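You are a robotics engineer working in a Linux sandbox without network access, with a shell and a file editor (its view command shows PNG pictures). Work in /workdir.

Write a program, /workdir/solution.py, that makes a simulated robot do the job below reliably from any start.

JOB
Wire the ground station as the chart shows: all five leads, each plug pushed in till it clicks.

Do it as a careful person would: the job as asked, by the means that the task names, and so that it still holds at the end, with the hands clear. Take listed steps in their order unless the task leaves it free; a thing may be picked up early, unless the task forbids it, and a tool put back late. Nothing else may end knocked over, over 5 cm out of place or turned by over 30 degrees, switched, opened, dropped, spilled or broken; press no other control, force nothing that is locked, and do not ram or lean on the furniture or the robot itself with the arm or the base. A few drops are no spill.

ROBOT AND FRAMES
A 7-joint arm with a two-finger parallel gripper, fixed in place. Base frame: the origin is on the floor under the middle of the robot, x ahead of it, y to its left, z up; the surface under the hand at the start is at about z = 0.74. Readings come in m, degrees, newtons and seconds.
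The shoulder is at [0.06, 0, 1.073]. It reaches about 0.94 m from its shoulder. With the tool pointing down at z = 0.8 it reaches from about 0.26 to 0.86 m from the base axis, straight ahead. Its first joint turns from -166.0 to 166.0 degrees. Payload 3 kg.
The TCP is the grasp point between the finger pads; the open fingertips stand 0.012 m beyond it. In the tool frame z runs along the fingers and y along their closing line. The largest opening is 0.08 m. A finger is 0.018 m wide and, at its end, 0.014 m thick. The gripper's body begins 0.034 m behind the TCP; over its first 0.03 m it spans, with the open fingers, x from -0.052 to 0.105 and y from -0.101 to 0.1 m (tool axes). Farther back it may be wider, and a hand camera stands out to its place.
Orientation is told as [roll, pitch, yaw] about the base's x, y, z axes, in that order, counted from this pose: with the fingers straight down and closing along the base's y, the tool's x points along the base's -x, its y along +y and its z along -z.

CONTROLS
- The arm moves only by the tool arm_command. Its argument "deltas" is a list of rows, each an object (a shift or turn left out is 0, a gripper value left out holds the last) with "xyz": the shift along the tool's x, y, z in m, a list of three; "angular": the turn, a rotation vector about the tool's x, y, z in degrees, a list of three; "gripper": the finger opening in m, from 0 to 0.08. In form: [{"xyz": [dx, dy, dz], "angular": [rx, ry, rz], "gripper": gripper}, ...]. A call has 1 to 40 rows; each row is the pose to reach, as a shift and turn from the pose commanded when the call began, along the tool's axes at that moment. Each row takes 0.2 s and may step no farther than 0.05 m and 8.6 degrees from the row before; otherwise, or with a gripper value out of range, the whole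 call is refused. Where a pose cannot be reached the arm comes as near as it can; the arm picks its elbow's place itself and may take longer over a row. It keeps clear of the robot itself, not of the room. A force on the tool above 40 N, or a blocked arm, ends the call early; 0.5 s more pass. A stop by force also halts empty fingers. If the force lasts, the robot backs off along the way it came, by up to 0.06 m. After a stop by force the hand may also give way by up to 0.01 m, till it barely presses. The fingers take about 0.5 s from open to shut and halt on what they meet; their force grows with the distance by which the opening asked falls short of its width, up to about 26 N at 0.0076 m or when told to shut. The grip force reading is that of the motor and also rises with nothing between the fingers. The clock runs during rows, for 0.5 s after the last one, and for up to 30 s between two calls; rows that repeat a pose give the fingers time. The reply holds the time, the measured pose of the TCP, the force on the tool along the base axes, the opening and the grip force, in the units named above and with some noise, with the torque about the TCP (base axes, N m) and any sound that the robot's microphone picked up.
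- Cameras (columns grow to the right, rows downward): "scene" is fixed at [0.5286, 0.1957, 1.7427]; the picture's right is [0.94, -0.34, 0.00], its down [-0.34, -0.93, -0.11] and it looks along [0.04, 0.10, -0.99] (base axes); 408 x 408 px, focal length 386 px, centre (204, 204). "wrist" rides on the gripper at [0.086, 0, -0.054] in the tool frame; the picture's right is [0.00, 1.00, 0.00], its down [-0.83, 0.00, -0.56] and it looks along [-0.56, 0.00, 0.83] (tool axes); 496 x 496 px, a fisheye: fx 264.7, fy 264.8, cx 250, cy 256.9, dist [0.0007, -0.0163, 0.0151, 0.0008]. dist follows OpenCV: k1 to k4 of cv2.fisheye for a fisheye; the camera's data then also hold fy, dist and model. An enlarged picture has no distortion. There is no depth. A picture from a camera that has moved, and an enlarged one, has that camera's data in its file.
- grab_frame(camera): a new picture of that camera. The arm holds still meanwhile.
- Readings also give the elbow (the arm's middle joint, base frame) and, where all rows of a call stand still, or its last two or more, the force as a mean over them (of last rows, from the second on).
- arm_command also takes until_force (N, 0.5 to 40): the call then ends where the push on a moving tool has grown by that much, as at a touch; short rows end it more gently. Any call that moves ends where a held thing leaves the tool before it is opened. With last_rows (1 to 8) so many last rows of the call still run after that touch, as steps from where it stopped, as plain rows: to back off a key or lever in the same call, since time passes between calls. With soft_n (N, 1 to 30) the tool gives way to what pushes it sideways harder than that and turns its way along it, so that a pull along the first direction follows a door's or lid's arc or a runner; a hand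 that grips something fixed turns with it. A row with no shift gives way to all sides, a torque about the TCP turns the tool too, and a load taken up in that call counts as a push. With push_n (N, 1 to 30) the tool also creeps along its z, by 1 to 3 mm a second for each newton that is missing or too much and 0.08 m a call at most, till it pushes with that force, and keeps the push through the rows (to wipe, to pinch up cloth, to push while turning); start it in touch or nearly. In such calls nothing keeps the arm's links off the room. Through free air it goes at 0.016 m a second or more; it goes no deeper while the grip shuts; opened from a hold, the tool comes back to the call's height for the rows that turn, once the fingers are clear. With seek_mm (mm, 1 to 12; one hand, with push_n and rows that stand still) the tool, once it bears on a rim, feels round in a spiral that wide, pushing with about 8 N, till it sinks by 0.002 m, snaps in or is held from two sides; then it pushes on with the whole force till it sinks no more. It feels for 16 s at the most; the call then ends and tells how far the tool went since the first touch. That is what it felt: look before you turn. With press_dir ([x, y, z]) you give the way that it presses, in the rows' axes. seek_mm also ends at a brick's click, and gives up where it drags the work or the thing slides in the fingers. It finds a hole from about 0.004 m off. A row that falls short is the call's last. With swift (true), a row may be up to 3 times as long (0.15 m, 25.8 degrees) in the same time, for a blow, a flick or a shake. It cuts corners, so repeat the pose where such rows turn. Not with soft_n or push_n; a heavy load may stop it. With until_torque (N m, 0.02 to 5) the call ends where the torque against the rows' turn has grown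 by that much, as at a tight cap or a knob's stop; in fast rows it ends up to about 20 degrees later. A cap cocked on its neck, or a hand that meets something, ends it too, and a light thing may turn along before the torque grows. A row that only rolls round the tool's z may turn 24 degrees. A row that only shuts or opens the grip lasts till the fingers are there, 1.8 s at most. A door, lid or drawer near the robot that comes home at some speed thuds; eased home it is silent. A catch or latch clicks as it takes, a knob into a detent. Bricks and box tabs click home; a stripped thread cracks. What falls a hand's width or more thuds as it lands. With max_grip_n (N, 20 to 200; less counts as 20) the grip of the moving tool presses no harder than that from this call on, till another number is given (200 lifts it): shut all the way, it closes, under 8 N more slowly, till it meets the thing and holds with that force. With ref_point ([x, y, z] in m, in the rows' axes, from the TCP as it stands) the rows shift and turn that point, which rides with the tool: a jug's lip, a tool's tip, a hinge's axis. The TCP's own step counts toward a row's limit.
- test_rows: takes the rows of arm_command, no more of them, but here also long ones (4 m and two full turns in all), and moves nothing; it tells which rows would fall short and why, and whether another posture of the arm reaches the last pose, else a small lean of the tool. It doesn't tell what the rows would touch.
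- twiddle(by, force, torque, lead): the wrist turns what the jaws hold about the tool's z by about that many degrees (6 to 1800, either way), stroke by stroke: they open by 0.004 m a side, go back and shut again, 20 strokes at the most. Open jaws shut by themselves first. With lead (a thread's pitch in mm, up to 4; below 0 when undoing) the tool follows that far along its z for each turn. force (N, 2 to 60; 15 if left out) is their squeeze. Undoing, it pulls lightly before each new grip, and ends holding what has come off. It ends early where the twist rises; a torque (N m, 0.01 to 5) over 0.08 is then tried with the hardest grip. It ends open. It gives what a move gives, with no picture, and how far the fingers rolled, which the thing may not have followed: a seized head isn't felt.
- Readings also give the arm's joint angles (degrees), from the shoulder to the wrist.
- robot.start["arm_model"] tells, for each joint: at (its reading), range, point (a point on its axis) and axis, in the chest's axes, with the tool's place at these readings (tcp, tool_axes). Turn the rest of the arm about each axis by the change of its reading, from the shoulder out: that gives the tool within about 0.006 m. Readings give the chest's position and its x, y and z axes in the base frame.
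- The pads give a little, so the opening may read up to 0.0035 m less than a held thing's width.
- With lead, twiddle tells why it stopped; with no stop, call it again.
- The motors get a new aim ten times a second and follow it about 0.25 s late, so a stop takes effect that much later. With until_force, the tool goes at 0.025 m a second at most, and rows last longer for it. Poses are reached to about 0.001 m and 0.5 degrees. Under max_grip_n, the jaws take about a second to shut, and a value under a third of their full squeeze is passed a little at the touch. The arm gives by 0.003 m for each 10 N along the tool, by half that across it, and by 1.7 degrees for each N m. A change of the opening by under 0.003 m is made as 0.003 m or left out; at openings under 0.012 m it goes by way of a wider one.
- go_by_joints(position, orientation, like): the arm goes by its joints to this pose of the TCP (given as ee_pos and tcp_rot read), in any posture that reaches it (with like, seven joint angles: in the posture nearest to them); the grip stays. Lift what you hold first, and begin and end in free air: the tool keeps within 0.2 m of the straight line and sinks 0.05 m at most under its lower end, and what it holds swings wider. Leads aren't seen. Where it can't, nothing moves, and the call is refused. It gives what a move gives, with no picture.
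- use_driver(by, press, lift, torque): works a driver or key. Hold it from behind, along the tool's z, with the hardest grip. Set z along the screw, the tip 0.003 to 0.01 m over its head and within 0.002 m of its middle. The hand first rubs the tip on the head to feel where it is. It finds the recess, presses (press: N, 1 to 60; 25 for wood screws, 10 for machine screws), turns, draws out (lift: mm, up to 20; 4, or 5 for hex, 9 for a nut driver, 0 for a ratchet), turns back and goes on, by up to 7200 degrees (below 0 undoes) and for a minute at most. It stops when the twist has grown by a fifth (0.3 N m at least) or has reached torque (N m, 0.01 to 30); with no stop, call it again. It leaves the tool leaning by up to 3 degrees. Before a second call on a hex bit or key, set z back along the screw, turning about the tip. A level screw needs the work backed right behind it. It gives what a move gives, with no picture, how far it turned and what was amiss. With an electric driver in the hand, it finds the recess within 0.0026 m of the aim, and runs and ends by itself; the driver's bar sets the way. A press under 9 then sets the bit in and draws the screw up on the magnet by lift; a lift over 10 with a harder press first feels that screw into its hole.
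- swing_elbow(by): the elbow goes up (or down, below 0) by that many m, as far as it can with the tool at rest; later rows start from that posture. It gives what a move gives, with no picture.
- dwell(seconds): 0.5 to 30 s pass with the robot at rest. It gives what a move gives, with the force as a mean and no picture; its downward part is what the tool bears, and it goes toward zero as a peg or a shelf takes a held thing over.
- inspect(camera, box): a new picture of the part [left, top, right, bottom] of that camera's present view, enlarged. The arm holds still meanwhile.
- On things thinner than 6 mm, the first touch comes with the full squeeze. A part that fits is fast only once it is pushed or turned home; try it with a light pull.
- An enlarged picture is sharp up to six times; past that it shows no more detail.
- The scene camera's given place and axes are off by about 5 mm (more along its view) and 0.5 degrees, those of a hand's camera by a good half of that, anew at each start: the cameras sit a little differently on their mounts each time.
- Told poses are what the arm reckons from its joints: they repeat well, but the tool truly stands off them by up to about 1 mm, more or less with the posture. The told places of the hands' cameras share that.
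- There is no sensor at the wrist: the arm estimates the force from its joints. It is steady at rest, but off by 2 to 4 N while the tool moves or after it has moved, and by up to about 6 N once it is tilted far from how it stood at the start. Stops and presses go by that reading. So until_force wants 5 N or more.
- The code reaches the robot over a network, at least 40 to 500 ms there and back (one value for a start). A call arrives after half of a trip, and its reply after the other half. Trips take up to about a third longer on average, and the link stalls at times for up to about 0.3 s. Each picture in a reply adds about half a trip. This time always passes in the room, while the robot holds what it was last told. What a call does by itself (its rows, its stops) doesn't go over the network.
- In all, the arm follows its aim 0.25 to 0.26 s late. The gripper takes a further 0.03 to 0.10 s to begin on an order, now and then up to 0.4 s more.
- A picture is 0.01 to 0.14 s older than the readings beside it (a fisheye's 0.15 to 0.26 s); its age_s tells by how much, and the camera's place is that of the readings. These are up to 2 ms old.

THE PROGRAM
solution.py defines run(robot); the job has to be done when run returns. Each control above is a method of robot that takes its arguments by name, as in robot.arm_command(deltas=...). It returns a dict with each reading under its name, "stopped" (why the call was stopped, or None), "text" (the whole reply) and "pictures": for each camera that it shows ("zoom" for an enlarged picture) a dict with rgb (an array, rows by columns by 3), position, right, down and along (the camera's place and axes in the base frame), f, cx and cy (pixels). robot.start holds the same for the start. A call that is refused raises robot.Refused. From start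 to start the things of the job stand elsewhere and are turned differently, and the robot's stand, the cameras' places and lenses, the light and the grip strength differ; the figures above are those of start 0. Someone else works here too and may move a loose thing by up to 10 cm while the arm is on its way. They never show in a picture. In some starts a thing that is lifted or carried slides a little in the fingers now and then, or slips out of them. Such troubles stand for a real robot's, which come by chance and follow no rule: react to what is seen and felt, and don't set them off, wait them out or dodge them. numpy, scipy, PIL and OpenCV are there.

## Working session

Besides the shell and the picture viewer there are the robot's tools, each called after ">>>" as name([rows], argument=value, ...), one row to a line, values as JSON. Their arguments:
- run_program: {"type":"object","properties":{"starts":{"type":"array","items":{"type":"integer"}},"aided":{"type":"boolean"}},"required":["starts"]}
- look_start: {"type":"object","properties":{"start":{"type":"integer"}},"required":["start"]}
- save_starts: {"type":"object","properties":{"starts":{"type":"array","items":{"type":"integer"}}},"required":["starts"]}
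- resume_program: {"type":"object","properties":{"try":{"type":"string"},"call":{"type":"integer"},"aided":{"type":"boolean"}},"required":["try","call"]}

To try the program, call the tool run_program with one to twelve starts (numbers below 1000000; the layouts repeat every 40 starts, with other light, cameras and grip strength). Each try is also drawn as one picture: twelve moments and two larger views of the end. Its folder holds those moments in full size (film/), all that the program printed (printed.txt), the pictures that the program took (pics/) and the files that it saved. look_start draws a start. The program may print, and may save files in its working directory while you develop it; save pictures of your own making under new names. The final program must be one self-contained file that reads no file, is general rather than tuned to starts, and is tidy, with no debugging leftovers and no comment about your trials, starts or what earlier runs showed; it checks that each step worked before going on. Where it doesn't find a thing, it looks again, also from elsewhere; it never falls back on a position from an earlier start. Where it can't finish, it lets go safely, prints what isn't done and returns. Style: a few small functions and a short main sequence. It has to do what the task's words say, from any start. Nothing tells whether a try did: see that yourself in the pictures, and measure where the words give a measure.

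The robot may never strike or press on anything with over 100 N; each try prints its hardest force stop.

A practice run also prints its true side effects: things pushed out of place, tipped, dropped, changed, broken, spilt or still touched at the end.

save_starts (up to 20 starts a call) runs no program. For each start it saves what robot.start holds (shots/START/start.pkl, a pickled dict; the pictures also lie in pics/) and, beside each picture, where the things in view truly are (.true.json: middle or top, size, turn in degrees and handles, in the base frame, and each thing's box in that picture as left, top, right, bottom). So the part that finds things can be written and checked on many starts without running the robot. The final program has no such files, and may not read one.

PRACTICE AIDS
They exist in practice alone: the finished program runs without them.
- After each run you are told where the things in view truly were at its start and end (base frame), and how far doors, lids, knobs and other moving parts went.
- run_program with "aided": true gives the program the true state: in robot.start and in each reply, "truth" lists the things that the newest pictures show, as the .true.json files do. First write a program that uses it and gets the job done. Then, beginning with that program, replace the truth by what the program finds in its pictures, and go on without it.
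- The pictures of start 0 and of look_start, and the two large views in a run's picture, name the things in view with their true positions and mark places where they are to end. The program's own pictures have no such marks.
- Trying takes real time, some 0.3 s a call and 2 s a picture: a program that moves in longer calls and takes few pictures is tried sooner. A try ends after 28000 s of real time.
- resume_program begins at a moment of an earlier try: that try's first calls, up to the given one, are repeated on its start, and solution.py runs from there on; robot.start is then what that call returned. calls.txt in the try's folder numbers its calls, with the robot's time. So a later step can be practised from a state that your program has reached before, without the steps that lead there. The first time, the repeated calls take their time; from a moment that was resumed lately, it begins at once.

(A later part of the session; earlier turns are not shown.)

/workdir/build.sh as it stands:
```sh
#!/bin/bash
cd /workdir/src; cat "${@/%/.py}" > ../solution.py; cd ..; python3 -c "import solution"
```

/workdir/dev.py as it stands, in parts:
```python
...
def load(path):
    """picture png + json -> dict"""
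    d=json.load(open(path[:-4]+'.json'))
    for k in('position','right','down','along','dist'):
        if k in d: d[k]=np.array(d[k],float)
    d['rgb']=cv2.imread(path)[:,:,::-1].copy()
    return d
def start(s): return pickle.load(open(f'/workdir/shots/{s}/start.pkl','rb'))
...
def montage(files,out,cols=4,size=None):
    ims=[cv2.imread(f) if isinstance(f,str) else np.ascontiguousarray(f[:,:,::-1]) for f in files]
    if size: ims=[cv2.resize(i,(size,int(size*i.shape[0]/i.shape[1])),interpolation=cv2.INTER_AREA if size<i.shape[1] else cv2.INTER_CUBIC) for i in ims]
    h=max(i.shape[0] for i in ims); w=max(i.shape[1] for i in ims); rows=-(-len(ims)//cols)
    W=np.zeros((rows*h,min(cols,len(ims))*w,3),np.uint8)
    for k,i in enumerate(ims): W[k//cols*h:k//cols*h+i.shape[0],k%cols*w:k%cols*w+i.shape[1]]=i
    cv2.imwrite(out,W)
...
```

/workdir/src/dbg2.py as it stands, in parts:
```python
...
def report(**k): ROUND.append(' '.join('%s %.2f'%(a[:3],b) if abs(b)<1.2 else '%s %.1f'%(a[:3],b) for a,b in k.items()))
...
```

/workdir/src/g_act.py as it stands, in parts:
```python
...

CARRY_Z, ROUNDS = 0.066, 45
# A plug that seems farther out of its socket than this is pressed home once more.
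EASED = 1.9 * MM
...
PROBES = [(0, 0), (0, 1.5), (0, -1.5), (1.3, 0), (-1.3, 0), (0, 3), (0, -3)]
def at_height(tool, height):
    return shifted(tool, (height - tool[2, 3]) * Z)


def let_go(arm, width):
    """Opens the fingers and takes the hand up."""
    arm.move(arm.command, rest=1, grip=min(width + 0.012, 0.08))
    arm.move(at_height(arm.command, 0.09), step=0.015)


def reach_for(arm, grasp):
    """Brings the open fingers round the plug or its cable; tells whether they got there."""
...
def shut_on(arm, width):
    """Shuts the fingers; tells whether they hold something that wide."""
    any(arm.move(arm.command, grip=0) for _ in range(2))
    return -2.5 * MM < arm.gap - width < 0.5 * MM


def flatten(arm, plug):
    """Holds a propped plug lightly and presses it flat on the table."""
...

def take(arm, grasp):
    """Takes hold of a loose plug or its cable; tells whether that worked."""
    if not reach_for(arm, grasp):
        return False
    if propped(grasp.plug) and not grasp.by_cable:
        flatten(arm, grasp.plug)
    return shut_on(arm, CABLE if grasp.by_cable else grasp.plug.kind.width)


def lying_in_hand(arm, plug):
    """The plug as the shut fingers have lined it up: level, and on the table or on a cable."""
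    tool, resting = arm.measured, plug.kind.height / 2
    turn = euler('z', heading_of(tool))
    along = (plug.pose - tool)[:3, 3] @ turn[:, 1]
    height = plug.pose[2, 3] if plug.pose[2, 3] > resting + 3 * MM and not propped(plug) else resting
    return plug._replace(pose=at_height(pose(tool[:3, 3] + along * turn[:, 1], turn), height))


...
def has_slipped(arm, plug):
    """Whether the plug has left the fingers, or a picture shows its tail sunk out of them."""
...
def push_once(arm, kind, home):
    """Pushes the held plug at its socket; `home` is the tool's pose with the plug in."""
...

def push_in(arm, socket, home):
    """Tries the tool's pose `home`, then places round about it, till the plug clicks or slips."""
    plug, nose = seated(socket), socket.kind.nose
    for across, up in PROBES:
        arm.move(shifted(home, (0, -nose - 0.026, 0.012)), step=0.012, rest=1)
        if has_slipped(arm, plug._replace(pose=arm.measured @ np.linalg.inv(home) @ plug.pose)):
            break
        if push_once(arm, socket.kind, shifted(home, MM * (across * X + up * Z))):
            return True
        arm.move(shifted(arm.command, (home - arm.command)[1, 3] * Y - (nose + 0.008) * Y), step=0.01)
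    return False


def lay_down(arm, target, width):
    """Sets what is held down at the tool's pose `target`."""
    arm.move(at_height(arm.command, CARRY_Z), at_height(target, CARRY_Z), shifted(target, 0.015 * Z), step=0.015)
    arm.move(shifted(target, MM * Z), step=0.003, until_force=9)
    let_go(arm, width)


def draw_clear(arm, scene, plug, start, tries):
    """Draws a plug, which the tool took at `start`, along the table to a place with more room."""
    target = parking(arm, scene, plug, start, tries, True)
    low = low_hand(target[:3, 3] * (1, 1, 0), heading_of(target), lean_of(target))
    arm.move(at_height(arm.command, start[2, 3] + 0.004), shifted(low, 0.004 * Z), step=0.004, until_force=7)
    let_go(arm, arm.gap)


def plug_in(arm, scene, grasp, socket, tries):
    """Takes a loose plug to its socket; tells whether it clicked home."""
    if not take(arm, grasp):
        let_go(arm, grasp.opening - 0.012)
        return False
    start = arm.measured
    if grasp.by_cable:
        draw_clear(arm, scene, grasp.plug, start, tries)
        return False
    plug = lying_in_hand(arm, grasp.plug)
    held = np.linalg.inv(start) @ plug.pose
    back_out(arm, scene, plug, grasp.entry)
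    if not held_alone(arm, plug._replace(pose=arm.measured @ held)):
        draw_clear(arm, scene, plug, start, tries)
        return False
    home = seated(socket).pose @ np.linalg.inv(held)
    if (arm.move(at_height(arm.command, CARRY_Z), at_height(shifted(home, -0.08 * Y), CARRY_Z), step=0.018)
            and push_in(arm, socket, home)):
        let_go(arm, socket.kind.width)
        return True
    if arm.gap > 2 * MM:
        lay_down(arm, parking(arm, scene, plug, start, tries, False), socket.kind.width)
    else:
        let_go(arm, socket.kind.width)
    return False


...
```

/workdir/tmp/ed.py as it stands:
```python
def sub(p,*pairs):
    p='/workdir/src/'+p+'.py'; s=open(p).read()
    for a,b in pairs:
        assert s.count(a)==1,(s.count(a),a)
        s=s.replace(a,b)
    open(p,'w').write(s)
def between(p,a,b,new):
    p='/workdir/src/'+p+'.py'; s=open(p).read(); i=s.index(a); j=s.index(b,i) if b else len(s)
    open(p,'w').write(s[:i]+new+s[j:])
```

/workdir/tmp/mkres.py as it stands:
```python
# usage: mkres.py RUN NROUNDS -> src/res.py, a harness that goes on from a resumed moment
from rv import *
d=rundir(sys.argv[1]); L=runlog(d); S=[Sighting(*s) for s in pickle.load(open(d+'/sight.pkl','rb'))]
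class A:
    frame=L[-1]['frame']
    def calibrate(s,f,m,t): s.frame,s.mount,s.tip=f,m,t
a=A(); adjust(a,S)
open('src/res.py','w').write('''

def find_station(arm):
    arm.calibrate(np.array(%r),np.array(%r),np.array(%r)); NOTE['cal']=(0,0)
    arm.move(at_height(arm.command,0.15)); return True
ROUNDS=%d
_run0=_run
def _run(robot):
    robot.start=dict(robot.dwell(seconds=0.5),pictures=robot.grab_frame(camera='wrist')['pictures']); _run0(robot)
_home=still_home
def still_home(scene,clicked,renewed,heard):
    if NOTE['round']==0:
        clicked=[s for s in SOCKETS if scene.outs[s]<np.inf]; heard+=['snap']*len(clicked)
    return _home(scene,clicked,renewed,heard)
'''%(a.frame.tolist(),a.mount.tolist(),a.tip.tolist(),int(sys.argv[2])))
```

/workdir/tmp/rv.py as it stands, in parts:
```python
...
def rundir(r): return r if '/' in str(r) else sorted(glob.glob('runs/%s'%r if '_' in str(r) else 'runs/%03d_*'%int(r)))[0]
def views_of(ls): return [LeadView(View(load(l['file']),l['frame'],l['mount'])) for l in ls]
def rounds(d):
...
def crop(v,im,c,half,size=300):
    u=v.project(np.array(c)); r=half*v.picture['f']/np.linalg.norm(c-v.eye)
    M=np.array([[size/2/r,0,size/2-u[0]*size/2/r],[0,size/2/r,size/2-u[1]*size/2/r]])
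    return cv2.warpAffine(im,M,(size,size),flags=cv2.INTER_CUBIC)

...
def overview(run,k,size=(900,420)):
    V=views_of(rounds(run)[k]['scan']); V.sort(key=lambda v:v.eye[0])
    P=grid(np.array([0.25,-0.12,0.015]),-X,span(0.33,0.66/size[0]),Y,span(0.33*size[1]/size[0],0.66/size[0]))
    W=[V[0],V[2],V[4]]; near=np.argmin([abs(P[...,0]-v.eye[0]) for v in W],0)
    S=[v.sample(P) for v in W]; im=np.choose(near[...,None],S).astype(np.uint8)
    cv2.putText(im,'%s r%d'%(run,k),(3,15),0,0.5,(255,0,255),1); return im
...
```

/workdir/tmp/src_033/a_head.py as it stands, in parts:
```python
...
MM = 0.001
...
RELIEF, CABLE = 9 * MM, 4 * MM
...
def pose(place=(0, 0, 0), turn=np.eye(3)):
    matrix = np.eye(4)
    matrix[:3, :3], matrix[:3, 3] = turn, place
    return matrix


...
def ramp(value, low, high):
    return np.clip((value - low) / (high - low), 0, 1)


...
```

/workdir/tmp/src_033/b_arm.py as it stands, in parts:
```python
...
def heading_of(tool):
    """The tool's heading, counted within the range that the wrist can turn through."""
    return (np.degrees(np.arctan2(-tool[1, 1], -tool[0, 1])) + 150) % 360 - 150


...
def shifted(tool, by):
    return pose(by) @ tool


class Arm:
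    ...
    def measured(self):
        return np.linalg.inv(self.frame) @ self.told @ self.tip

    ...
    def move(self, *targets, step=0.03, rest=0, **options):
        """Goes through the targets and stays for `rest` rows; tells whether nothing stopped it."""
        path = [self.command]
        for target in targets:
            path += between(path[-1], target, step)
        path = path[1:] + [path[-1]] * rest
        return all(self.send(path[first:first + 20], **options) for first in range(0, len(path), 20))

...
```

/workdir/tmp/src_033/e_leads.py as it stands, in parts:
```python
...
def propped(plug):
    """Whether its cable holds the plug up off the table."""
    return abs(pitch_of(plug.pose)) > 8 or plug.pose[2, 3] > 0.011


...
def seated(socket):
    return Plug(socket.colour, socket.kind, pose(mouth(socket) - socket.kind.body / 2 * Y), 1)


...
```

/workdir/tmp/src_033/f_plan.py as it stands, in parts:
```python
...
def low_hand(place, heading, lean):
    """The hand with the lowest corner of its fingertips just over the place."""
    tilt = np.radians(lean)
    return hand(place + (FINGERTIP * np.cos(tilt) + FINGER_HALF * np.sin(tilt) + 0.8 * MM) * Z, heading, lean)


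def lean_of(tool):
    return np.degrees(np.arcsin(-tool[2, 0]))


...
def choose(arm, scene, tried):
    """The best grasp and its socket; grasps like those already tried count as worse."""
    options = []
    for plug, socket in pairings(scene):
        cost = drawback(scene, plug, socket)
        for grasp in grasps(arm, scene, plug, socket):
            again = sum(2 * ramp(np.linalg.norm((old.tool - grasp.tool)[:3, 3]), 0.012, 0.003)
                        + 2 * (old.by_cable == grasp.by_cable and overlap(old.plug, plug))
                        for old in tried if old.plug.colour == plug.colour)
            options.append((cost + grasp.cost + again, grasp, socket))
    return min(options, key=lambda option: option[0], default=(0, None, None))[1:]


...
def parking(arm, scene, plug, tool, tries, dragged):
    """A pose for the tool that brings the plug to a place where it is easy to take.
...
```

```bash
cd /workdir; sed -n 283,294p runs/036_start80/calls.txt; cut -c1-150 runs/036_start80/lines.txt | sed -n 5,9p; cat > tmp/t_pr.py <<'EOF'
from rv import *
ims=[]
for run,k in (('036_start80',5),):
    R=rounds(run)[k]
    o=R['other']; print([(l['tag'],l['n']) for l in o])
    for l in (o[:3]+o[-1:]):
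        im=load(l['file'])['rgb']; ims.append(cv2.resize(im,(450,450)))
a=np.hstack(ims); b=np.hstack([overview('036_start80',5),overview('036_start80',6)])
b=cv2.resize(b,(a.shape[1],b.shape[0]*a.shape[1]//b.shape[1]))
cv2.imwrite('tmp/m.png',np.vstack([a,b])[...,::-1])
EOF
./py tmp/t_pr.py
```

```text
283 498.6 s arm_command
284 499.6 s arm_command
285 502.2 s arm_command
286 505.6 s arm_command
287 506.7 s arm_command
288 508.1 s arm_command
289 512.5 s arm_command
290 514.3 s arm_command
291 517.0 s arm_command
292 518.8 s arm_command
293 520.7 s arm_command
294 521.0 s inspect
r4 n171 9 bla (421,-98,4) h33 s1.16 c0.2 a-3 | dz 0.4 F-0 gap -1.3 | own 0.95 oth 0.02 sag 0.00 dep -5.7 pus 4.8 OK
r5 n205 7 bla (378,-127,4) h29 s0.96 c5.4 a-3 z17 e(7,-12,0) | dz 0.0 F0 gap -1.3 | own 0.87 oth 0.02 sag 0.00 dep -5.4 pus 3.9 sag 0.00 dep -4.1 pus 
r6 n304 7 bla (414,-106,6) h-53 s1.21 c0.2 p10 a-2 fla 12.3 gap -0.20 f 10.1 | dz -0.3 F0 gap -1.0 | own 0.99 oth 0.00 sag 0.00 dep -6.1 pus 3.6 OK
r7 n341 4 blu (311,-69,5) h6 s0.95 c0.2 a-3 | dz -0.6 F0 gap -0.7 | own 0.96 oth 0.00 sag 0.00 pus -0.72 OK
r8 n374 8 blu (354,-60,5) h-30 s0.92 c2.7 a-3 m10 e(-14,-6,13) | dz 0.5 F-0 gap -0.7 | bac 29.1 own 1.00 oth 0.00 sag 0.00 pus -0.38 OK
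[('check_hold', 214), ('look_at_held', 217), ('look_at_held', 226), ('look_at_held', 237), ('look_at_held', 246), ('look_at_held', 257), ('look_at_held', 268), ('look_at_held', 279)]
```

View /workdir/tmp/m.png

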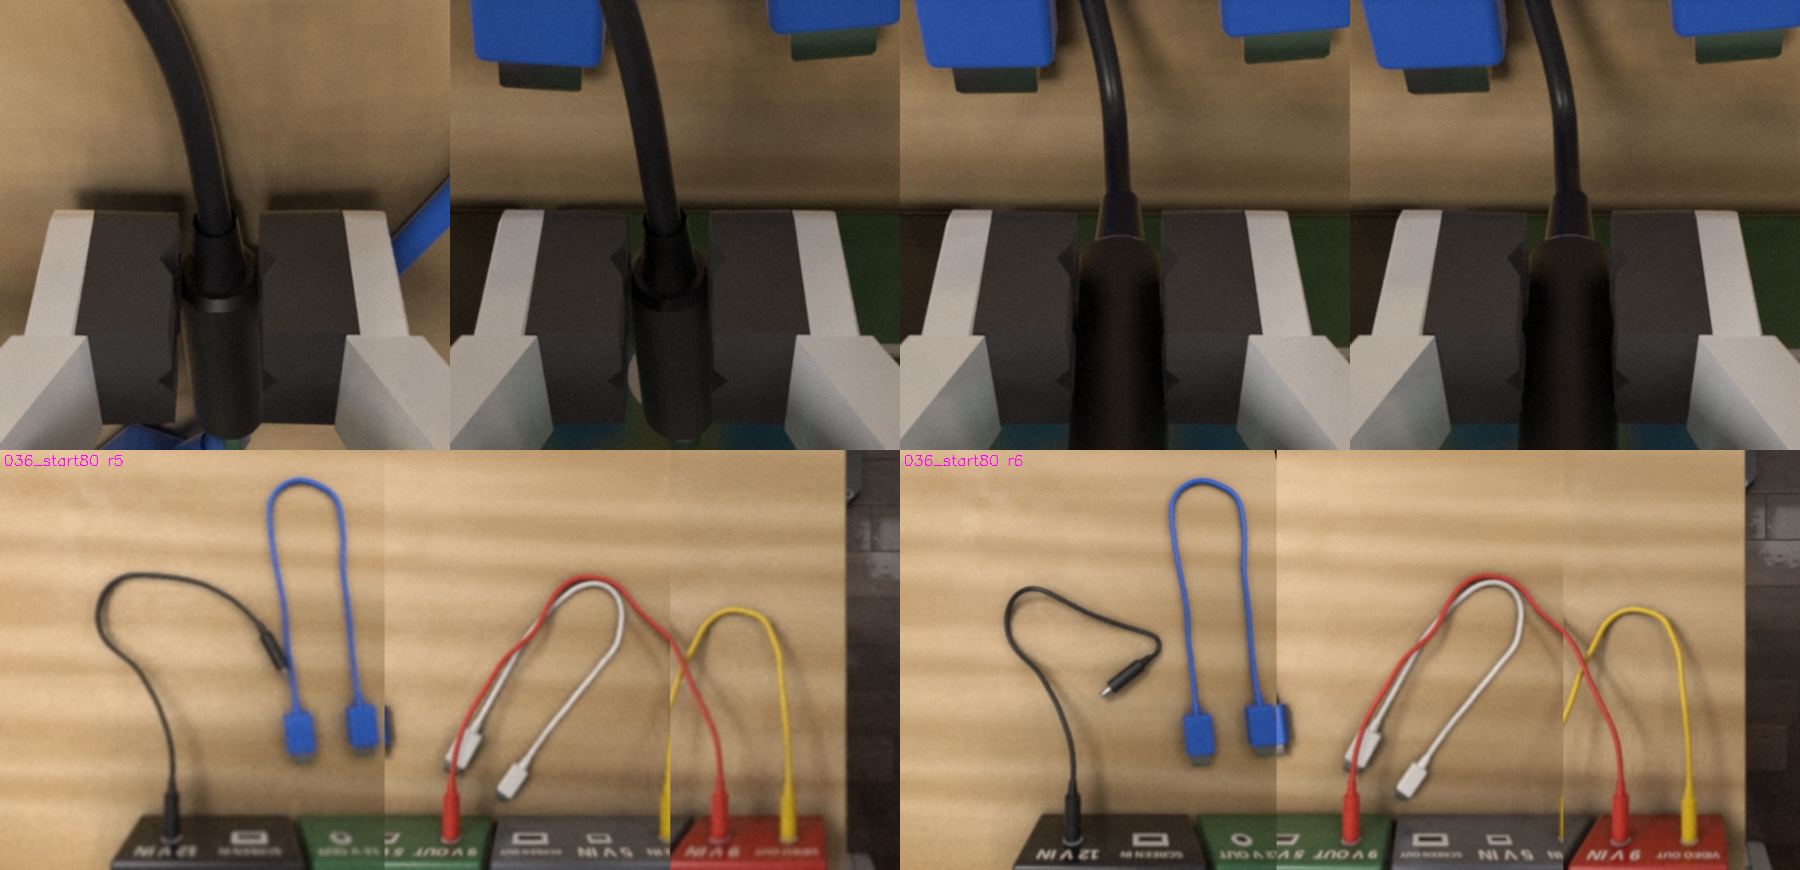

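```bash
cd /workdir && cat > tmp/t_o3.py <<'EOF'
from rv import *
montage([overview(r,k,(880,400)) for r,k in [('036_start107',11),('036_start107',13),('036_start107',18),('036_start107',19),('036_start111',23),('036_start111',26)]],'tmp/m.png',2)
EOF
./py tmp/t_o3.py; sed -n '/^r19\|^r7 \|^r6 \|^r10 /p' runs/036_start107/lines.txt | cut -c1-160
```

```text
r6 n237 3 whi (215,-62,5) h-3 s1.14 c2.2 p-4 a-4 e(-10,12,11) | dz -0.2 F0 gap -0.8 | own 0.84 oth 0.00 sag 0.00 pus 0.53 OK
r7 n270 6 whi (258,-64,7) h-31 s1.03 c4.3 p5 a-6 m10 e(11,-27,13) | dz 0.5 F1 gap -0.7 | own 0.88 oth 0.00 sag 0.00 pus -1.20 OK
r10 n349 4 blu (276,-154,7) h53 s1.12 c2.2 a0 e(-11,8,4) | dz -0.3 F-0 gap -0.7 | bac 20.3 own 0.96 oth 0.01 sag 0.00 pus -2.6 OK
```

View /workdir/tmp/m.png

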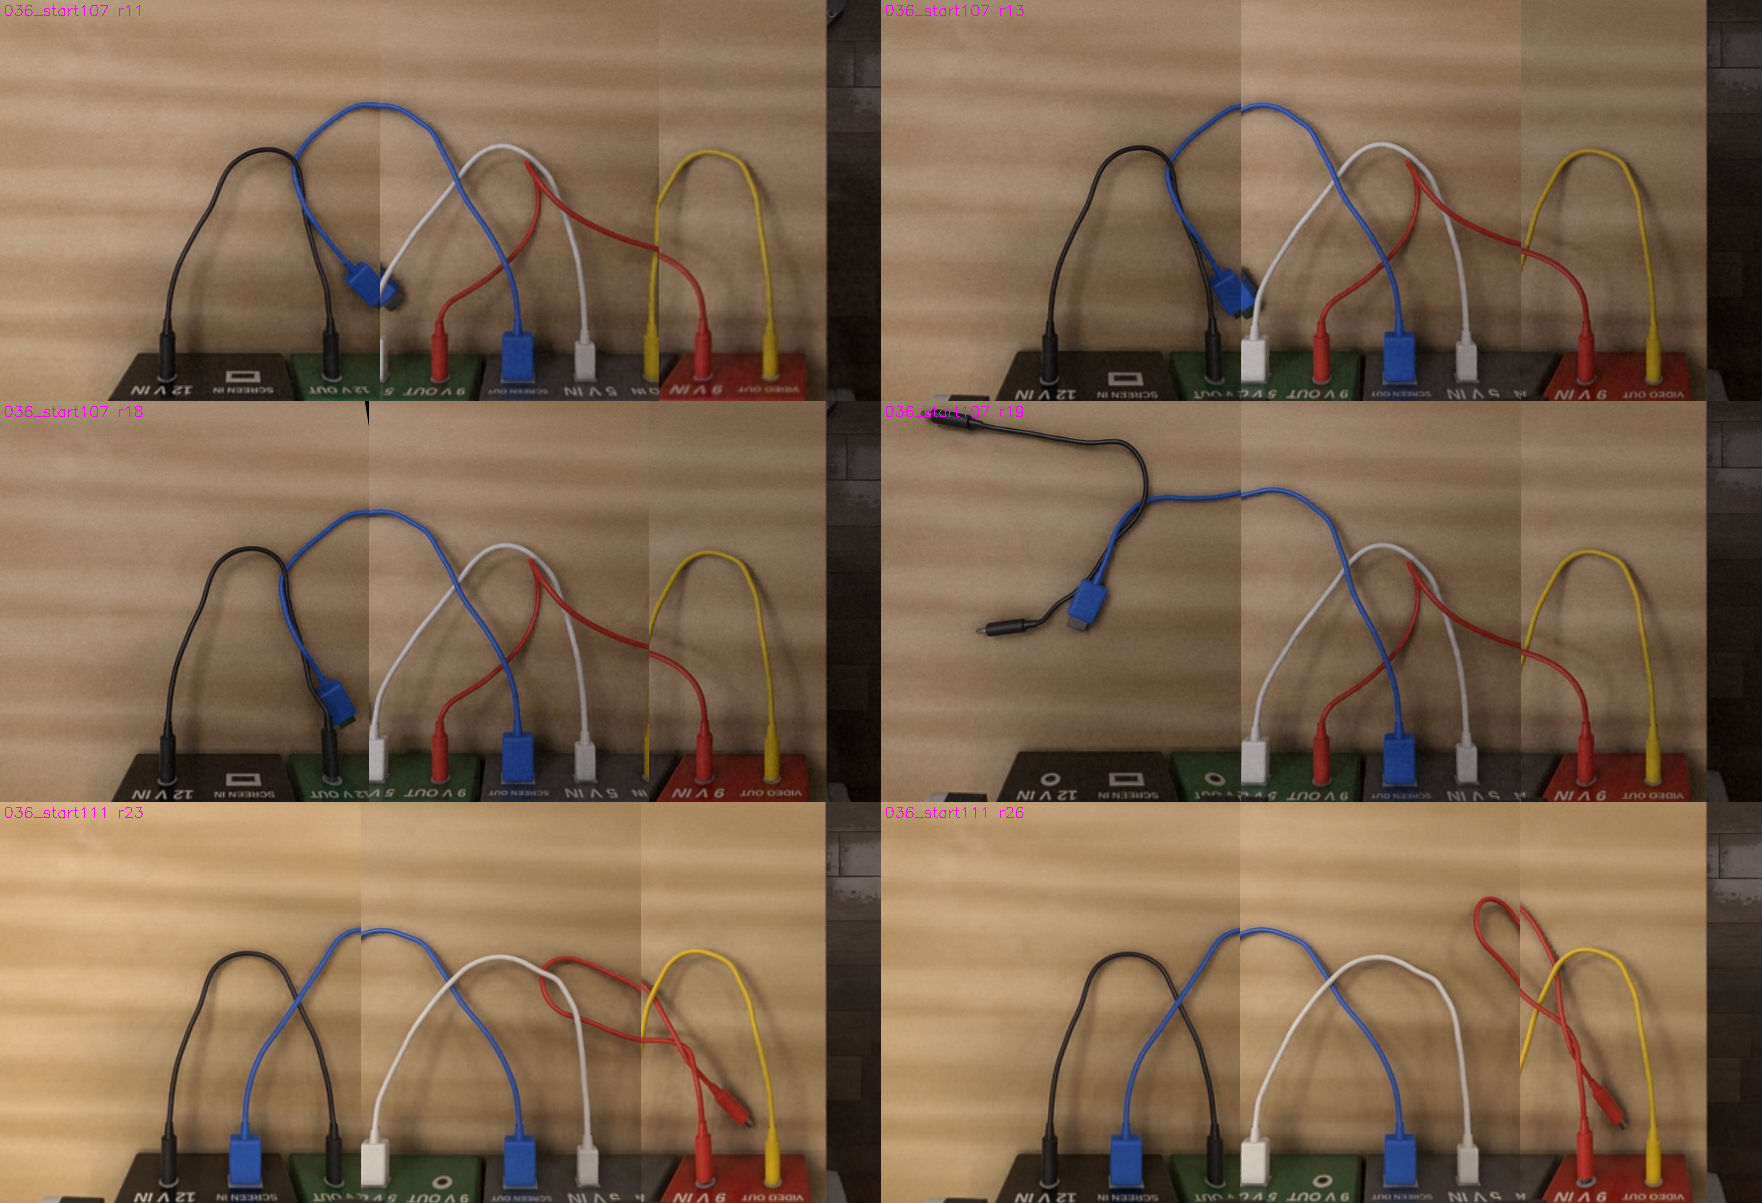

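```bash
cd /workdir/tmp && cat > e10.py <<'EOF'
from ed import *
between('g_act','def take(','def lying_in_hand','''def pinch(arm):
    """Shuts the fingers on a cable; where they feel two, they take the upper one alone."""
    if shut_on(arm, CABLE) and arm.gap > CABLE - 0.95 * MM and arm.measured[2, 3] > RAISED:
        report(two=(arm.gap - CABLE) / MM)
        arm.move(arm.command, grip=CABLE + 3 * MM)
        arm.move(shifted(arm.command, 4 * MM * Z))
    return shut_on(arm, CABLE)


def take(arm, grasp):
    """Takes hold of a loose plug or its cable; tells whether that worked."""
    if not reach_for(arm, grasp):
        return False
    if grasp.by_cable:
        return pinch(arm)
    if propped(grasp.plug):
        flatten(arm, grasp.plug)
    return shut_on(arm, grasp.plug.kind.width)


''')
between('g_act','def push_in(','def plug_in(','''def push_in(arm, socket, home):
    """Tries the tool's pose `home`, then places round about it, till the plug clicks or slips."""
    plug, nose = seated(socket), socket.kind.nose
    for across, up in PROBES:
        arm.move(shifted(home, (0, -nose - 0.026, 0.012)), step=0.012, rest=1)
        if has_slipped(arm, plug._replace(pose=arm.measured @ np.linalg.inv(home) @ plug.pose)):
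            break
        if push_once(arm, socket.kind, shifted(home, MM * (across * X + up * Z))):
            return True
        gave_way = (arm.measured - home)[1, 3] > -MM
        arm.move(shifted(arm.command, (home - arm.command)[1, 3] * Y - (nose + 0.008) * Y), step=0.01)
        if gave_way:
            break
    return False


def lay_down(arm, target, width):
    """Sets what is held down at the tool's pose `target`."""
    arm.move(at_height(arm.command, CARRY_Z), at_height(target, CARRY_Z), step=0.005, until_force=14)
    arm.move(at_height(arm.command, target[2, 3] + MM), step=0.004, until_force=9)
    let_go(arm, width)


def draw_clear(arm, scene, plug, start, tries, lift=False):
    """Draws a plug, which the tool took at `start`, to a place with more room, or lifts it there."""
    target = parking(arm, scene, plug, start, tries, not lift)
    low = low_hand(target[:3, 3] * (1, 1, 0) + 0.004 * Z, heading_of(target), lean_of(target))
    if lift:
        lay_down(arm, low, arm.gap)
    else:
        arm.move(at_height(arm.command, start[2, 3] + 0.004), low, step=0.004, until_force=7)
        let_go(arm, arm.gap)


''')
sub('g_act',
("        draw_clear(arm, scene, grasp.plug, start, tries)\n","        draw_clear(arm, scene, grasp.plug, start, tries, start[2, 3] > RAISED)\n"),
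("CARRY_Z, ROUNDS = 0.066, 45\n","ROUNDS = 60\n# Heights of the tool: for carrying, and above which a pinched cable lies on something.\nCARRY_Z, RAISED = 0.066, 0.0155\n"))
sub('f_plan',
("again = sum(2 * ramp(np.linalg.norm((old.tool - grasp.tool)[:3, 3]), 0.012, 0.003)","near = 0.03 if grasp.by_cable else 0.012\n            again = sum(2.5 * ramp(np.linalg.norm((old.tool - grasp.tool)[:3, 3]), near, 0.003)"))
EOF
python3 e10.py; cd ..; ./py tmp/mkres.py 036_start107 5; ./build.sh a_head b_arm c_station d_survey e_leads f_plan g_act dbg dbg2 verbose res
```

```text
(no output)
```

>>> resume_program(try="036_start107", call=380)

```text
start 107: the program ran to its end; ended at 868 s after 156 calls; force stops 0; side effects: none; picture: runs/037_start107/film.png
truly, at the start (base frame, m): yellow lead middle [0.395, 0.391, 0.742]; yellow lead plug middle [0.414, 0.489, 0.745], turned -25.0 degrees; yellow lead plug middle [0.457, 0.469, 0.745], turned -25.0 degrees; red lead middle [0.418, 0.419, 0.746]; red lead plug middle [0.525, 0.465, 0.745], turned -79.0 degrees; red lead plug middle [0.533, 0.418, 0.745], turned -80.0 degrees; white lead middle [0.543, 0.308, 0.742]; white lead plug middle [0.601, 0.393, 0.744], turned -47.0 degrees; white lead plug middle [0.633, 0.357, 0.744], turned -47.0 degrees; blue lead middle [0.618, 0.224, 0.743]; blue lead plug middle [0.664, 0.332, 0.745], turned -35.0 degrees; blue lead plug middle [0.703, 0.304, 0.746], turned -37.0 degrees; black lead middle [0.664, 0.203, 0.744]; black lead plug middle [0.741, 0.264, 0.745], turned -65.0 degrees; black lead plug middle [0.761, 0.221, 0.745], turned -65.0 degrees
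truly, at the end (base frame, m): yellow lead middle [0.454, 0.481, 0.759]; yellow lead plug middle [0.485, 0.582, 0.776], turned -45.0 degrees; yellow lead plug middle [0.556, 0.511, 0.776], turned -45.0 degrees; red lead middle [0.535, 0.414, 0.77]; red lead plug middle [0.516, 0.547, 0.776], turned 135.0 degrees; red lead plug middle [0.656, 0.406, 0.777], turned 143.0 degrees; white lead middle [0.568, 0.37, 0.762]; white lead plug middle [0.587, 0.477, 0.776], turned -45.0 degrees; white lead plug middle [0.689, 0.374, 0.775], turned -44.0 degrees; blue lead middle [0.627, 0.295, 0.757]; blue lead plug middle [0.619, 0.443, 0.776], turned -45.0 degrees; blue lead plug middle [0.765, 0.298, 0.776], turned -45.0 degrees; black lead middle [0.695, 0.239, 0.76]; black lead plug middle [0.721, 0.341, 0.775], turned -45.0 degrees; black lead plug middle [0.801, 0.261, 0.776], turned -46.0 degrees; lithium cell middle [1.025, 0.014, 0.779], turned 135.0 degrees
r0 n15 8 blu (302,-55,8) h45 s0.94 c9.5 CABLE p-8 a-79 m-28 z17 two -0.60 | dz 4.1 F-0 gap -0.6 | park (300,-99) <pop@25> --
r2 n52 7 bla (336,-39,5) h-2 s1.15 c1.0 p4 a-2 l6 | dz -0.0 F-1 gap -1.1 | own 0.92 oth 0.02 sag 0.00 dep -6.0 pus 3.4 OK
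r3 n86 8 blu (294,-57,9) h44 s0.80 c8.7 CABLE p-12 a-42 l10 z24 | dz 0.3 F0 gap -4.0 MISS | --
r4 n107 8 blu (295,-56,9) h41 s0.87 c9.7 p-10 a-4 m-20 l3 z18 e(10,-27,12) fla 12.9 gap -0.40 f 14.0 | dz -4.5 F4 gap -0.8 | bac 35.1 own 0.96 oth 0.00 sag 0.00 pus -2.7 OK
10 of 10 plugs have clicked home.
rounds 4 cal 0 0.00 outs [0.5, 0.9, 0.8, 0.5, 0.9, 2.3, 0.9, 0.5, 0.5, 1.5] real 297
```

```bash
cd /workdir/tmp && cat > e11.py <<'EOF'
from ed import *
between('g_act','def pinch(','def take(','''def pinch(arm):
    """Shuts the fingers on a cable; where they feel two, they go up to take the upper one alone."""
    for _ in range(2):
        if not shut_on(arm, CABLE) or arm.gap < CABLE - 0.95 * MM or arm.measured[2, 3] < RAISED:
            break
        report(two=(arm.gap - CABLE) / MM)
        arm.move(arm.command, grip=CABLE + 3 * MM)
        arm.move(shifted(arm.command, 3.5 * MM * Z))
    return shut_on(arm, CABLE)


''')
EOF
python3 e11.py; cd ..; ./py tmp/mkres.py 036_start111 6; ./build.sh a_head b_arm c_station d_survey e_leads f_plan g_act dbg dbg2 verbose res
```

```text
(no output)
```

>>> resume_program(try="036_start111", call=628)

```text
start 111: the program ran to its end; ended at 1216 s after 196 calls; force stops 0; side effects: none; picture: runs/038_start111/film.png
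truly, at the start (base frame, m): yellow lead middle [0.26, 0.454, 0.747]; yellow lead plug middle [0.292, 0.547, 0.745], turned -31.0 degrees; yellow lead plug middle [0.31, 0.535, 0.745], turned -16.0 degrees; red lead middle [0.315, 0.456, 0.744]; red lead plug middle [0.389, 0.535, 0.745], turned -61.0 degrees; red lead plug middle [0.426, 0.51, 0.745], turned -56.0 degrees; white lead middle [0.285, 0.408, 0.743]; white lead plug middle [0.354, 0.481, 0.744], turned -59.0 degrees; white lead plug middle [0.383, 0.443, 0.744], turned -59.0 degrees; blue lead middle [0.428, 0.274, 0.742]; blue lead plug middle [0.488, 0.375, 0.745], turned -42.0 degrees; blue lead plug middle [0.523, 0.342, 0.745], turned -42.0 degrees; black lead middle [0.565, 0.235, 0.742]; black lead plug middle [0.597, 0.327, 0.745], turned -33.0 degrees; black lead plug middle [0.638, 0.301, 0.745], turned -33.0 degrees
truly, at the end (base frame, m): yellow lead middle [0.313, 0.549, 0.763]; yellow lead plug middle [0.344, 0.652, 0.776], turned -45.0 degrees; yellow lead plug middle [0.415, 0.582, 0.776], turned -45.0 degrees; red lead middle [0.324, 0.511, 0.76]; red lead plug middle [0.373, 0.615, 0.775], turned 135.0 degrees; red lead plug middle [0.365, 0.604, 0.749], turned 158.0 degrees; white lead middle [0.427, 0.437, 0.763]; white lead plug middle [0.446, 0.548, 0.776], turned -45.0 degrees; white lead plug middle [0.548, 0.445, 0.776], turned -45.0 degrees; blue lead middle [0.478, 0.369, 0.758]; blue lead plug middle [0.477, 0.514, 0.776], turned -45.0 degrees; blue lead plug middle [0.623, 0.368, 0.776], turned -45.0 degrees; black lead middle [0.556, 0.308, 0.759]; black lead plug middle [0.58, 0.412, 0.776], turned -45.0 degrees; black lead plug middle [0.66, 0.332, 0.776],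 turned -45.0 degrees; lithium cell middle [0.884, 0.085, 0.779], turned 135.0 degrees
r0 n15 5 red (35,-34,9) h32 s0.95 c6.1 CABLE p-8 a-42 l3 z29 two -0.60 two -0.60 | dz 6.2 F-2 gap -0.8 | park (50,-59) --
r1 n45 5 red (36,-35,8) h29 s1.00 c6.8 CABLE p-4 a-60 m8 z23 two -0.60 two -0.40 | dz 6.4 F-1 gap 0.3 | park (49,-69) <pop@60> --
r3 n87 5 red (31,-43,6) h29 s1.03 c6.9 a-3 m-20 l3 z18 e(2,-13,0) | dz 5.5 F8 gap -8.7 MISS | --
r4 n109 5 red (41,-81,11) h31 s0.79 c2.4 p9 a-3 fla 12.9 gap -2.4 f 13.2 | dz 0.1 F-0 gap -6.9 MISS | --
r5 n132 1 red (40,-24,6) h-13 s1.25 c3.8 a-2 m10 l3 z18 | dz -0.2 F-0 gap -1.5 | own 0.94 oth 0.00 sag 0.00 dep -6.2 pus 2.6 OK
r6 n166 5 red (34,-28,11) h35 s0.89 c8.0 CABLE p-12 a-71 m-12 z30 two -0.60 two -0.40 | dz 6.7 F-1 gap -0.2 | park (50,-89) --
Not done: the red lead is not plugged into power unit 9 V OUT.
9 of 10 plugs have clicked home.
rounds 6 cal 0 0.00 outs [0.8, 3.3, 1.0, 0.5, 0.5, inf, 0.4, 0.2, 0.5, 2.3] real 302
```

```bash
cd /workdir/tmp && cat > e12.py <<'EOF'
from ed import *
between('g_act','def pinch(','def lying_in_hand','''def take(arm, grasp):
    """Takes hold of a loose plug or its cable; tells whether that worked."""
    if not reach_for(arm, grasp):
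        return False
    if propped(grasp.plug) and not grasp.by_cable:
        flatten(arm, grasp.plug)
    return shut_on(arm, CABLE if grasp.by_cable else grasp.plug.kind.width)


''')
between('g_act','def draw_clear(','def plug_in(','''def draw_clear(arm, scene, plug, start, tries):
    """Draws a plug, which the tool took at `start`, to a place with more room.

    A cable that lies on others is lifted over them, unless the fingers' gap tells of two strands.
    """
    lift = start[2, 3] > 0.0155 and arm.gap < CABLE - 0.95 * MM
    target = parking(arm, scene, plug, start, tries, not lift)
    low = low_hand(target[:3, 3] * (1, 1, 0) + 0.004 * Z, heading_of(target), lean_of(target))
    if lift:
        report(lift=1)
        lay_down(arm, low, arm.gap)
    else:
        arm.move(at_height(arm.command, start[2, 3] + 0.004), low, step=0.004, until_force=7)
        let_go(arm, arm.gap)


''')
sub('g_act',
("        draw_clear(arm, scene, grasp.plug, start, tries, start[2, 3] > RAISED)\n","        draw_clear(arm, scene, grasp.plug, start, tries)\n"),
("ROUNDS = 60\n# Heights of the tool: for carrying, and above which a pinched cable lies on something.\nCARRY_Z, RAISED = 0.066, 0.0155\n","CARRY_Z, ROUNDS = 0.066, 60\n"),
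("step=0.005, until_force=14)","step=0.005, until_force=9)"))
EOF
python3 e12.py; cd ..; ./py tmp/mkres.py 036_start111 10; ./build.sh a_head b_arm c_station d_survey e_leads f_plan g_act dbg dbg2 verbose res
```

```text
(no output)
```

>>> resume_program(try="036_start111", call=628)

```text
start 111: the program ran to its end; ended at 1308 s after 274 calls; force stops 0; side effects: none; picture: runs/039_start111/film.png
truly, at the start (base frame, m): yellow lead middle [0.26, 0.454, 0.747]; yellow lead plug middle [0.292, 0.547, 0.745], turned -31.0 degrees; yellow lead plug middle [0.31, 0.535, 0.745], turned -16.0 degrees; red lead middle [0.315, 0.456, 0.744]; red lead plug middle [0.389, 0.535, 0.745], turned -61.0 degrees; red lead plug middle [0.426, 0.51, 0.745], turned -56.0 degrees; white lead middle [0.285, 0.408, 0.743]; white lead plug middle [0.354, 0.481, 0.744], turned -59.0 degrees; white lead plug middle [0.383, 0.443, 0.744], turned -59.0 degrees; blue lead middle [0.428, 0.274, 0.742]; blue lead plug middle [0.488, 0.375, 0.745], turned -42.0 degrees; blue lead plug middle [0.523, 0.342, 0.745], turned -42.0 degrees; black lead middle [0.565, 0.235, 0.742]; black lead plug middle [0.597, 0.327, 0.745], turned -33.0 degrees; black lead plug middle [0.638, 0.301, 0.745], turned -33.0 degrees
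truly, at the end (base frame, m): yellow lead middle [0.337, 0.537, 0.765]; yellow lead plug middle [0.344, 0.652, 0.776], turned -44.0 degrees; yellow lead plug middle [0.415, 0.581, 0.776], turned -45.0 degrees; red lead middle [0.391, 0.496, 0.766]; red lead plug middle [0.374, 0.617, 0.775], turned 135.0 degrees; red lead plug middle [0.515, 0.477, 0.776], turned 135.0 degrees; white lead middle [0.427, 0.437, 0.761]; white lead plug middle [0.446, 0.548, 0.776], turned -45.0 degrees; white lead plug middle [0.548, 0.445, 0.776], turned -45.0 degrees; blue lead middle [0.478, 0.369, 0.758]; blue lead plug middle [0.477, 0.514, 0.776], turned -45.0 degrees; blue lead plug middle [0.623, 0.368, 0.776], turned -45.0 degrees; black lead middle [0.556, 0.308, 0.759]; black lead plug middle [0.58, 0.412, 0.776], turned -45.0 degrees; black lead plug middle [0.66, 0.332, 0.776], turned -45.0 degrees; wiring chart middle [0.684, 0.648, 0.888], turned -52.0 degrees
r0 n15 5 red (35,-33,9) h32 s0.97 c6.1 CABLE p-9 a-42 l3 z29 | dz -0.4 F-1 gap -0.8 | park (50,-59) --
r1 n37 5 red (36,-35,10) h32 s0.89 c7.2 CABLE p-9 a-61 z26 | dz 0.5 F-1 gap 0.0 | park (50,-69) --
r2 n58 5 red (40,-35,10) h25 s0.92 c6.0 CABLE p-5 a-41 m-4 z29 | dz 0.4 F-0 gap -0.6 | park (50,-79) --
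r3 n81 5 red (42,-36,9) h22 s0.97 c9.6 CABLE p-9 a-128 m20 | dz 0.6 F0 gap -1.1 | park (50,-89) --
   !! call 112 stopped in row 1: the held thing left the tool; the commanded pose is now the measured one [-1.2, -0.9, 1.1]
r4 n102 5 red (73,-77,13) h-3 s0.74 c7.9 p-7 a0 e(1,25,4) fla 19.9 gap -1.5 f 1.10 | dz 7.2 F-1 gap -1.5 | own 0.86 oth 0.00 sag 0.00 dep -11.1 sag 0.00 dep -9.4 sag 0.00 dep -11.9 sag 0.00 dep -9.3 sag 0.00 dep -8.4 sag 0.00 dep -9.5 sag 0.00 dep -11.5 park (39,-180) --
r5 n192 5 red (103,-188,4) h-45 s1.27 c0.2 p-3 a-3 | dz -0.2 F-1 gap -1.1 | own 0.88 oth 0.00 sag 0.00 dep -6.8 pus -1.5 OK
r7 n238 PRESS 1 out 3.0 pus 4.3 OK
10 of 10 plugs have clicked home.
rounds 7 cal 0 0.00 outs [1.4, 0.6, 0.9, 0.9, 0.5, 0.5, 0.9, 1.8, 0.5, 1.2] real 374
```

```bash
cd /workdir/tmp && cat > e13.py <<'EOF'
from ed import *
sub('g_act',
("""    \"\"\"The plug as the shut fingers have lined it up: level, and on the table or on a cable.\"\"\"
    tool, resting = arm.measured, plug.kind.height / 2
""","""    \"\"\"The plug as the shut fingers have lined it up: level, and on the table or on a cable.\"\"\"
    tool, height = arm.measured, plug.kind.height / 2
"""),
("""    height = plug.pose[2, 3] if plug.pose[2, 3] > resting + 3 * MM and not propped(plug) else resting
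""","""    if propped(plug):
        height += max((tool - low_hand(MM * Z, 0, lean_of(tool)))[2, 3], 0)
    elif plug.pose[2, 3] > height + 3 * MM:
        height = plug.pose[2, 3]
"""))
EOF
python3 e13.py; cd ..; cut -c1-130 runs/036_start93/lines.txt | tail -5; cat > tmp/t_o3.py <<'EOF'
from rv import *
d=rundir('036_start93'); S=pickle.load(open(d+'/scenes.pkl','rb')); R=rounds(d)
for k,s in enumerate(S): print(k,np.round(np.array(s['outs'])*1e3,1))
ims=[]
for k in (10,11,13):
    V=views_of(R[k]['scan']); c=np.array([0.146,-0.03,0.036])
    for v in sorted(V,key=lambda v:abs(v.eye[0]-c[0]))[:3]:
        ims.append(crop(v,v.picture['rgb'],c,0.05,300)); ims.append(crop(v,np.uint8(np.dstack([v.colours[2]]*3)*255),c,0.05,300))
montage(ims,'tmp/m.png',6)
EOF
./py tmp/t_o3.py
```

```text
r7 n264 3 whi (190,-77,5) h40 s1.04 c7.5 p4 a-6 m-10 e(-25,-15,11) | dz 2.4 F3 gap -1.1 | bac 31.2 own 0.90 oth 0.00 sag 0.00 pus 
r8 n296 5 red (161,-120,5) h-47 s1.13 c2.9 a-3 e(0,-15,13) | dz -0.6 F-1 gap -1.3 | own 0.90 oth 0.00 sag 0.00 dep -6.9 pus -0.32 
r10 n342 1 red (149,-60,8) h-49 s1.11 c4.2 p-4 a-3 m32 | dz -0.4 F-2 gap -1.3 | bac 9.8 own 0.94 oth 0.00 sag 0.00 dep -10.2 sag 0
r13 n416 AGAIN 3 out 6.4 <pop@425> sag 0.95 pus -0.38 OK
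r15 n460 PRESS 2 out 2.0 pus 0.96 OK
0 [inf inf inf inf inf inf inf inf inf inf]
1 [1.2 inf inf inf inf inf inf inf inf inf]
2 [1.  inf 1.5 inf inf inf inf inf inf inf]
3 [0.8 inf 0.8 inf inf inf inf inf inf 2. ]
4 [1.  inf 1.5 inf inf inf inf 1.  inf 1.8]
5 [1.  inf 1.2 inf 0.8 inf inf 0.8 inf 0.8]
6 [1.  inf 1.  inf 0.5 inf inf 1.5 0.3 2.8]
7 [0.8 inf 1.  inf 0.6 inf 0.5 1.5 0.8 2. ]
8 [1.5 inf 1.5 1.2 0.5 inf 0.1 1.2 0.7 1. ]
9 [1.2 inf 1.  inf 0.8 1.8 0.5 1.8 0.8 1.8]
10 [1.5 inf 1.8 inf 0.6 1.5 0.5 1.5 0.8 1.8]
11 [1.5 1.5 1.8 inf 0.9 2.  0.2 1.4 1.  3. ]
12 [0.5 1.  1.  inf 1.  1.2 0.7 1.5 1.  3. ]
13 [1.5 2.  1.5 6.4 0.  1.5 0.5 4.5 1.2 2. ]
14 [1.8 2.3 2.8 0.9 0.6 1.8 1.  1.5 1.2 1.6]
15 [1.  1.5 2.  1.5 0.5 1.  1.1 2.5 0.9 1.5]
16 [1.  1.8 2.3 0.5 0.4 1.  0.4 1.8 1.1 1.8]
17 [0.8 0.8 1.  1.2 0.5 0.8 0.6 1.  0.5 0.5]
```

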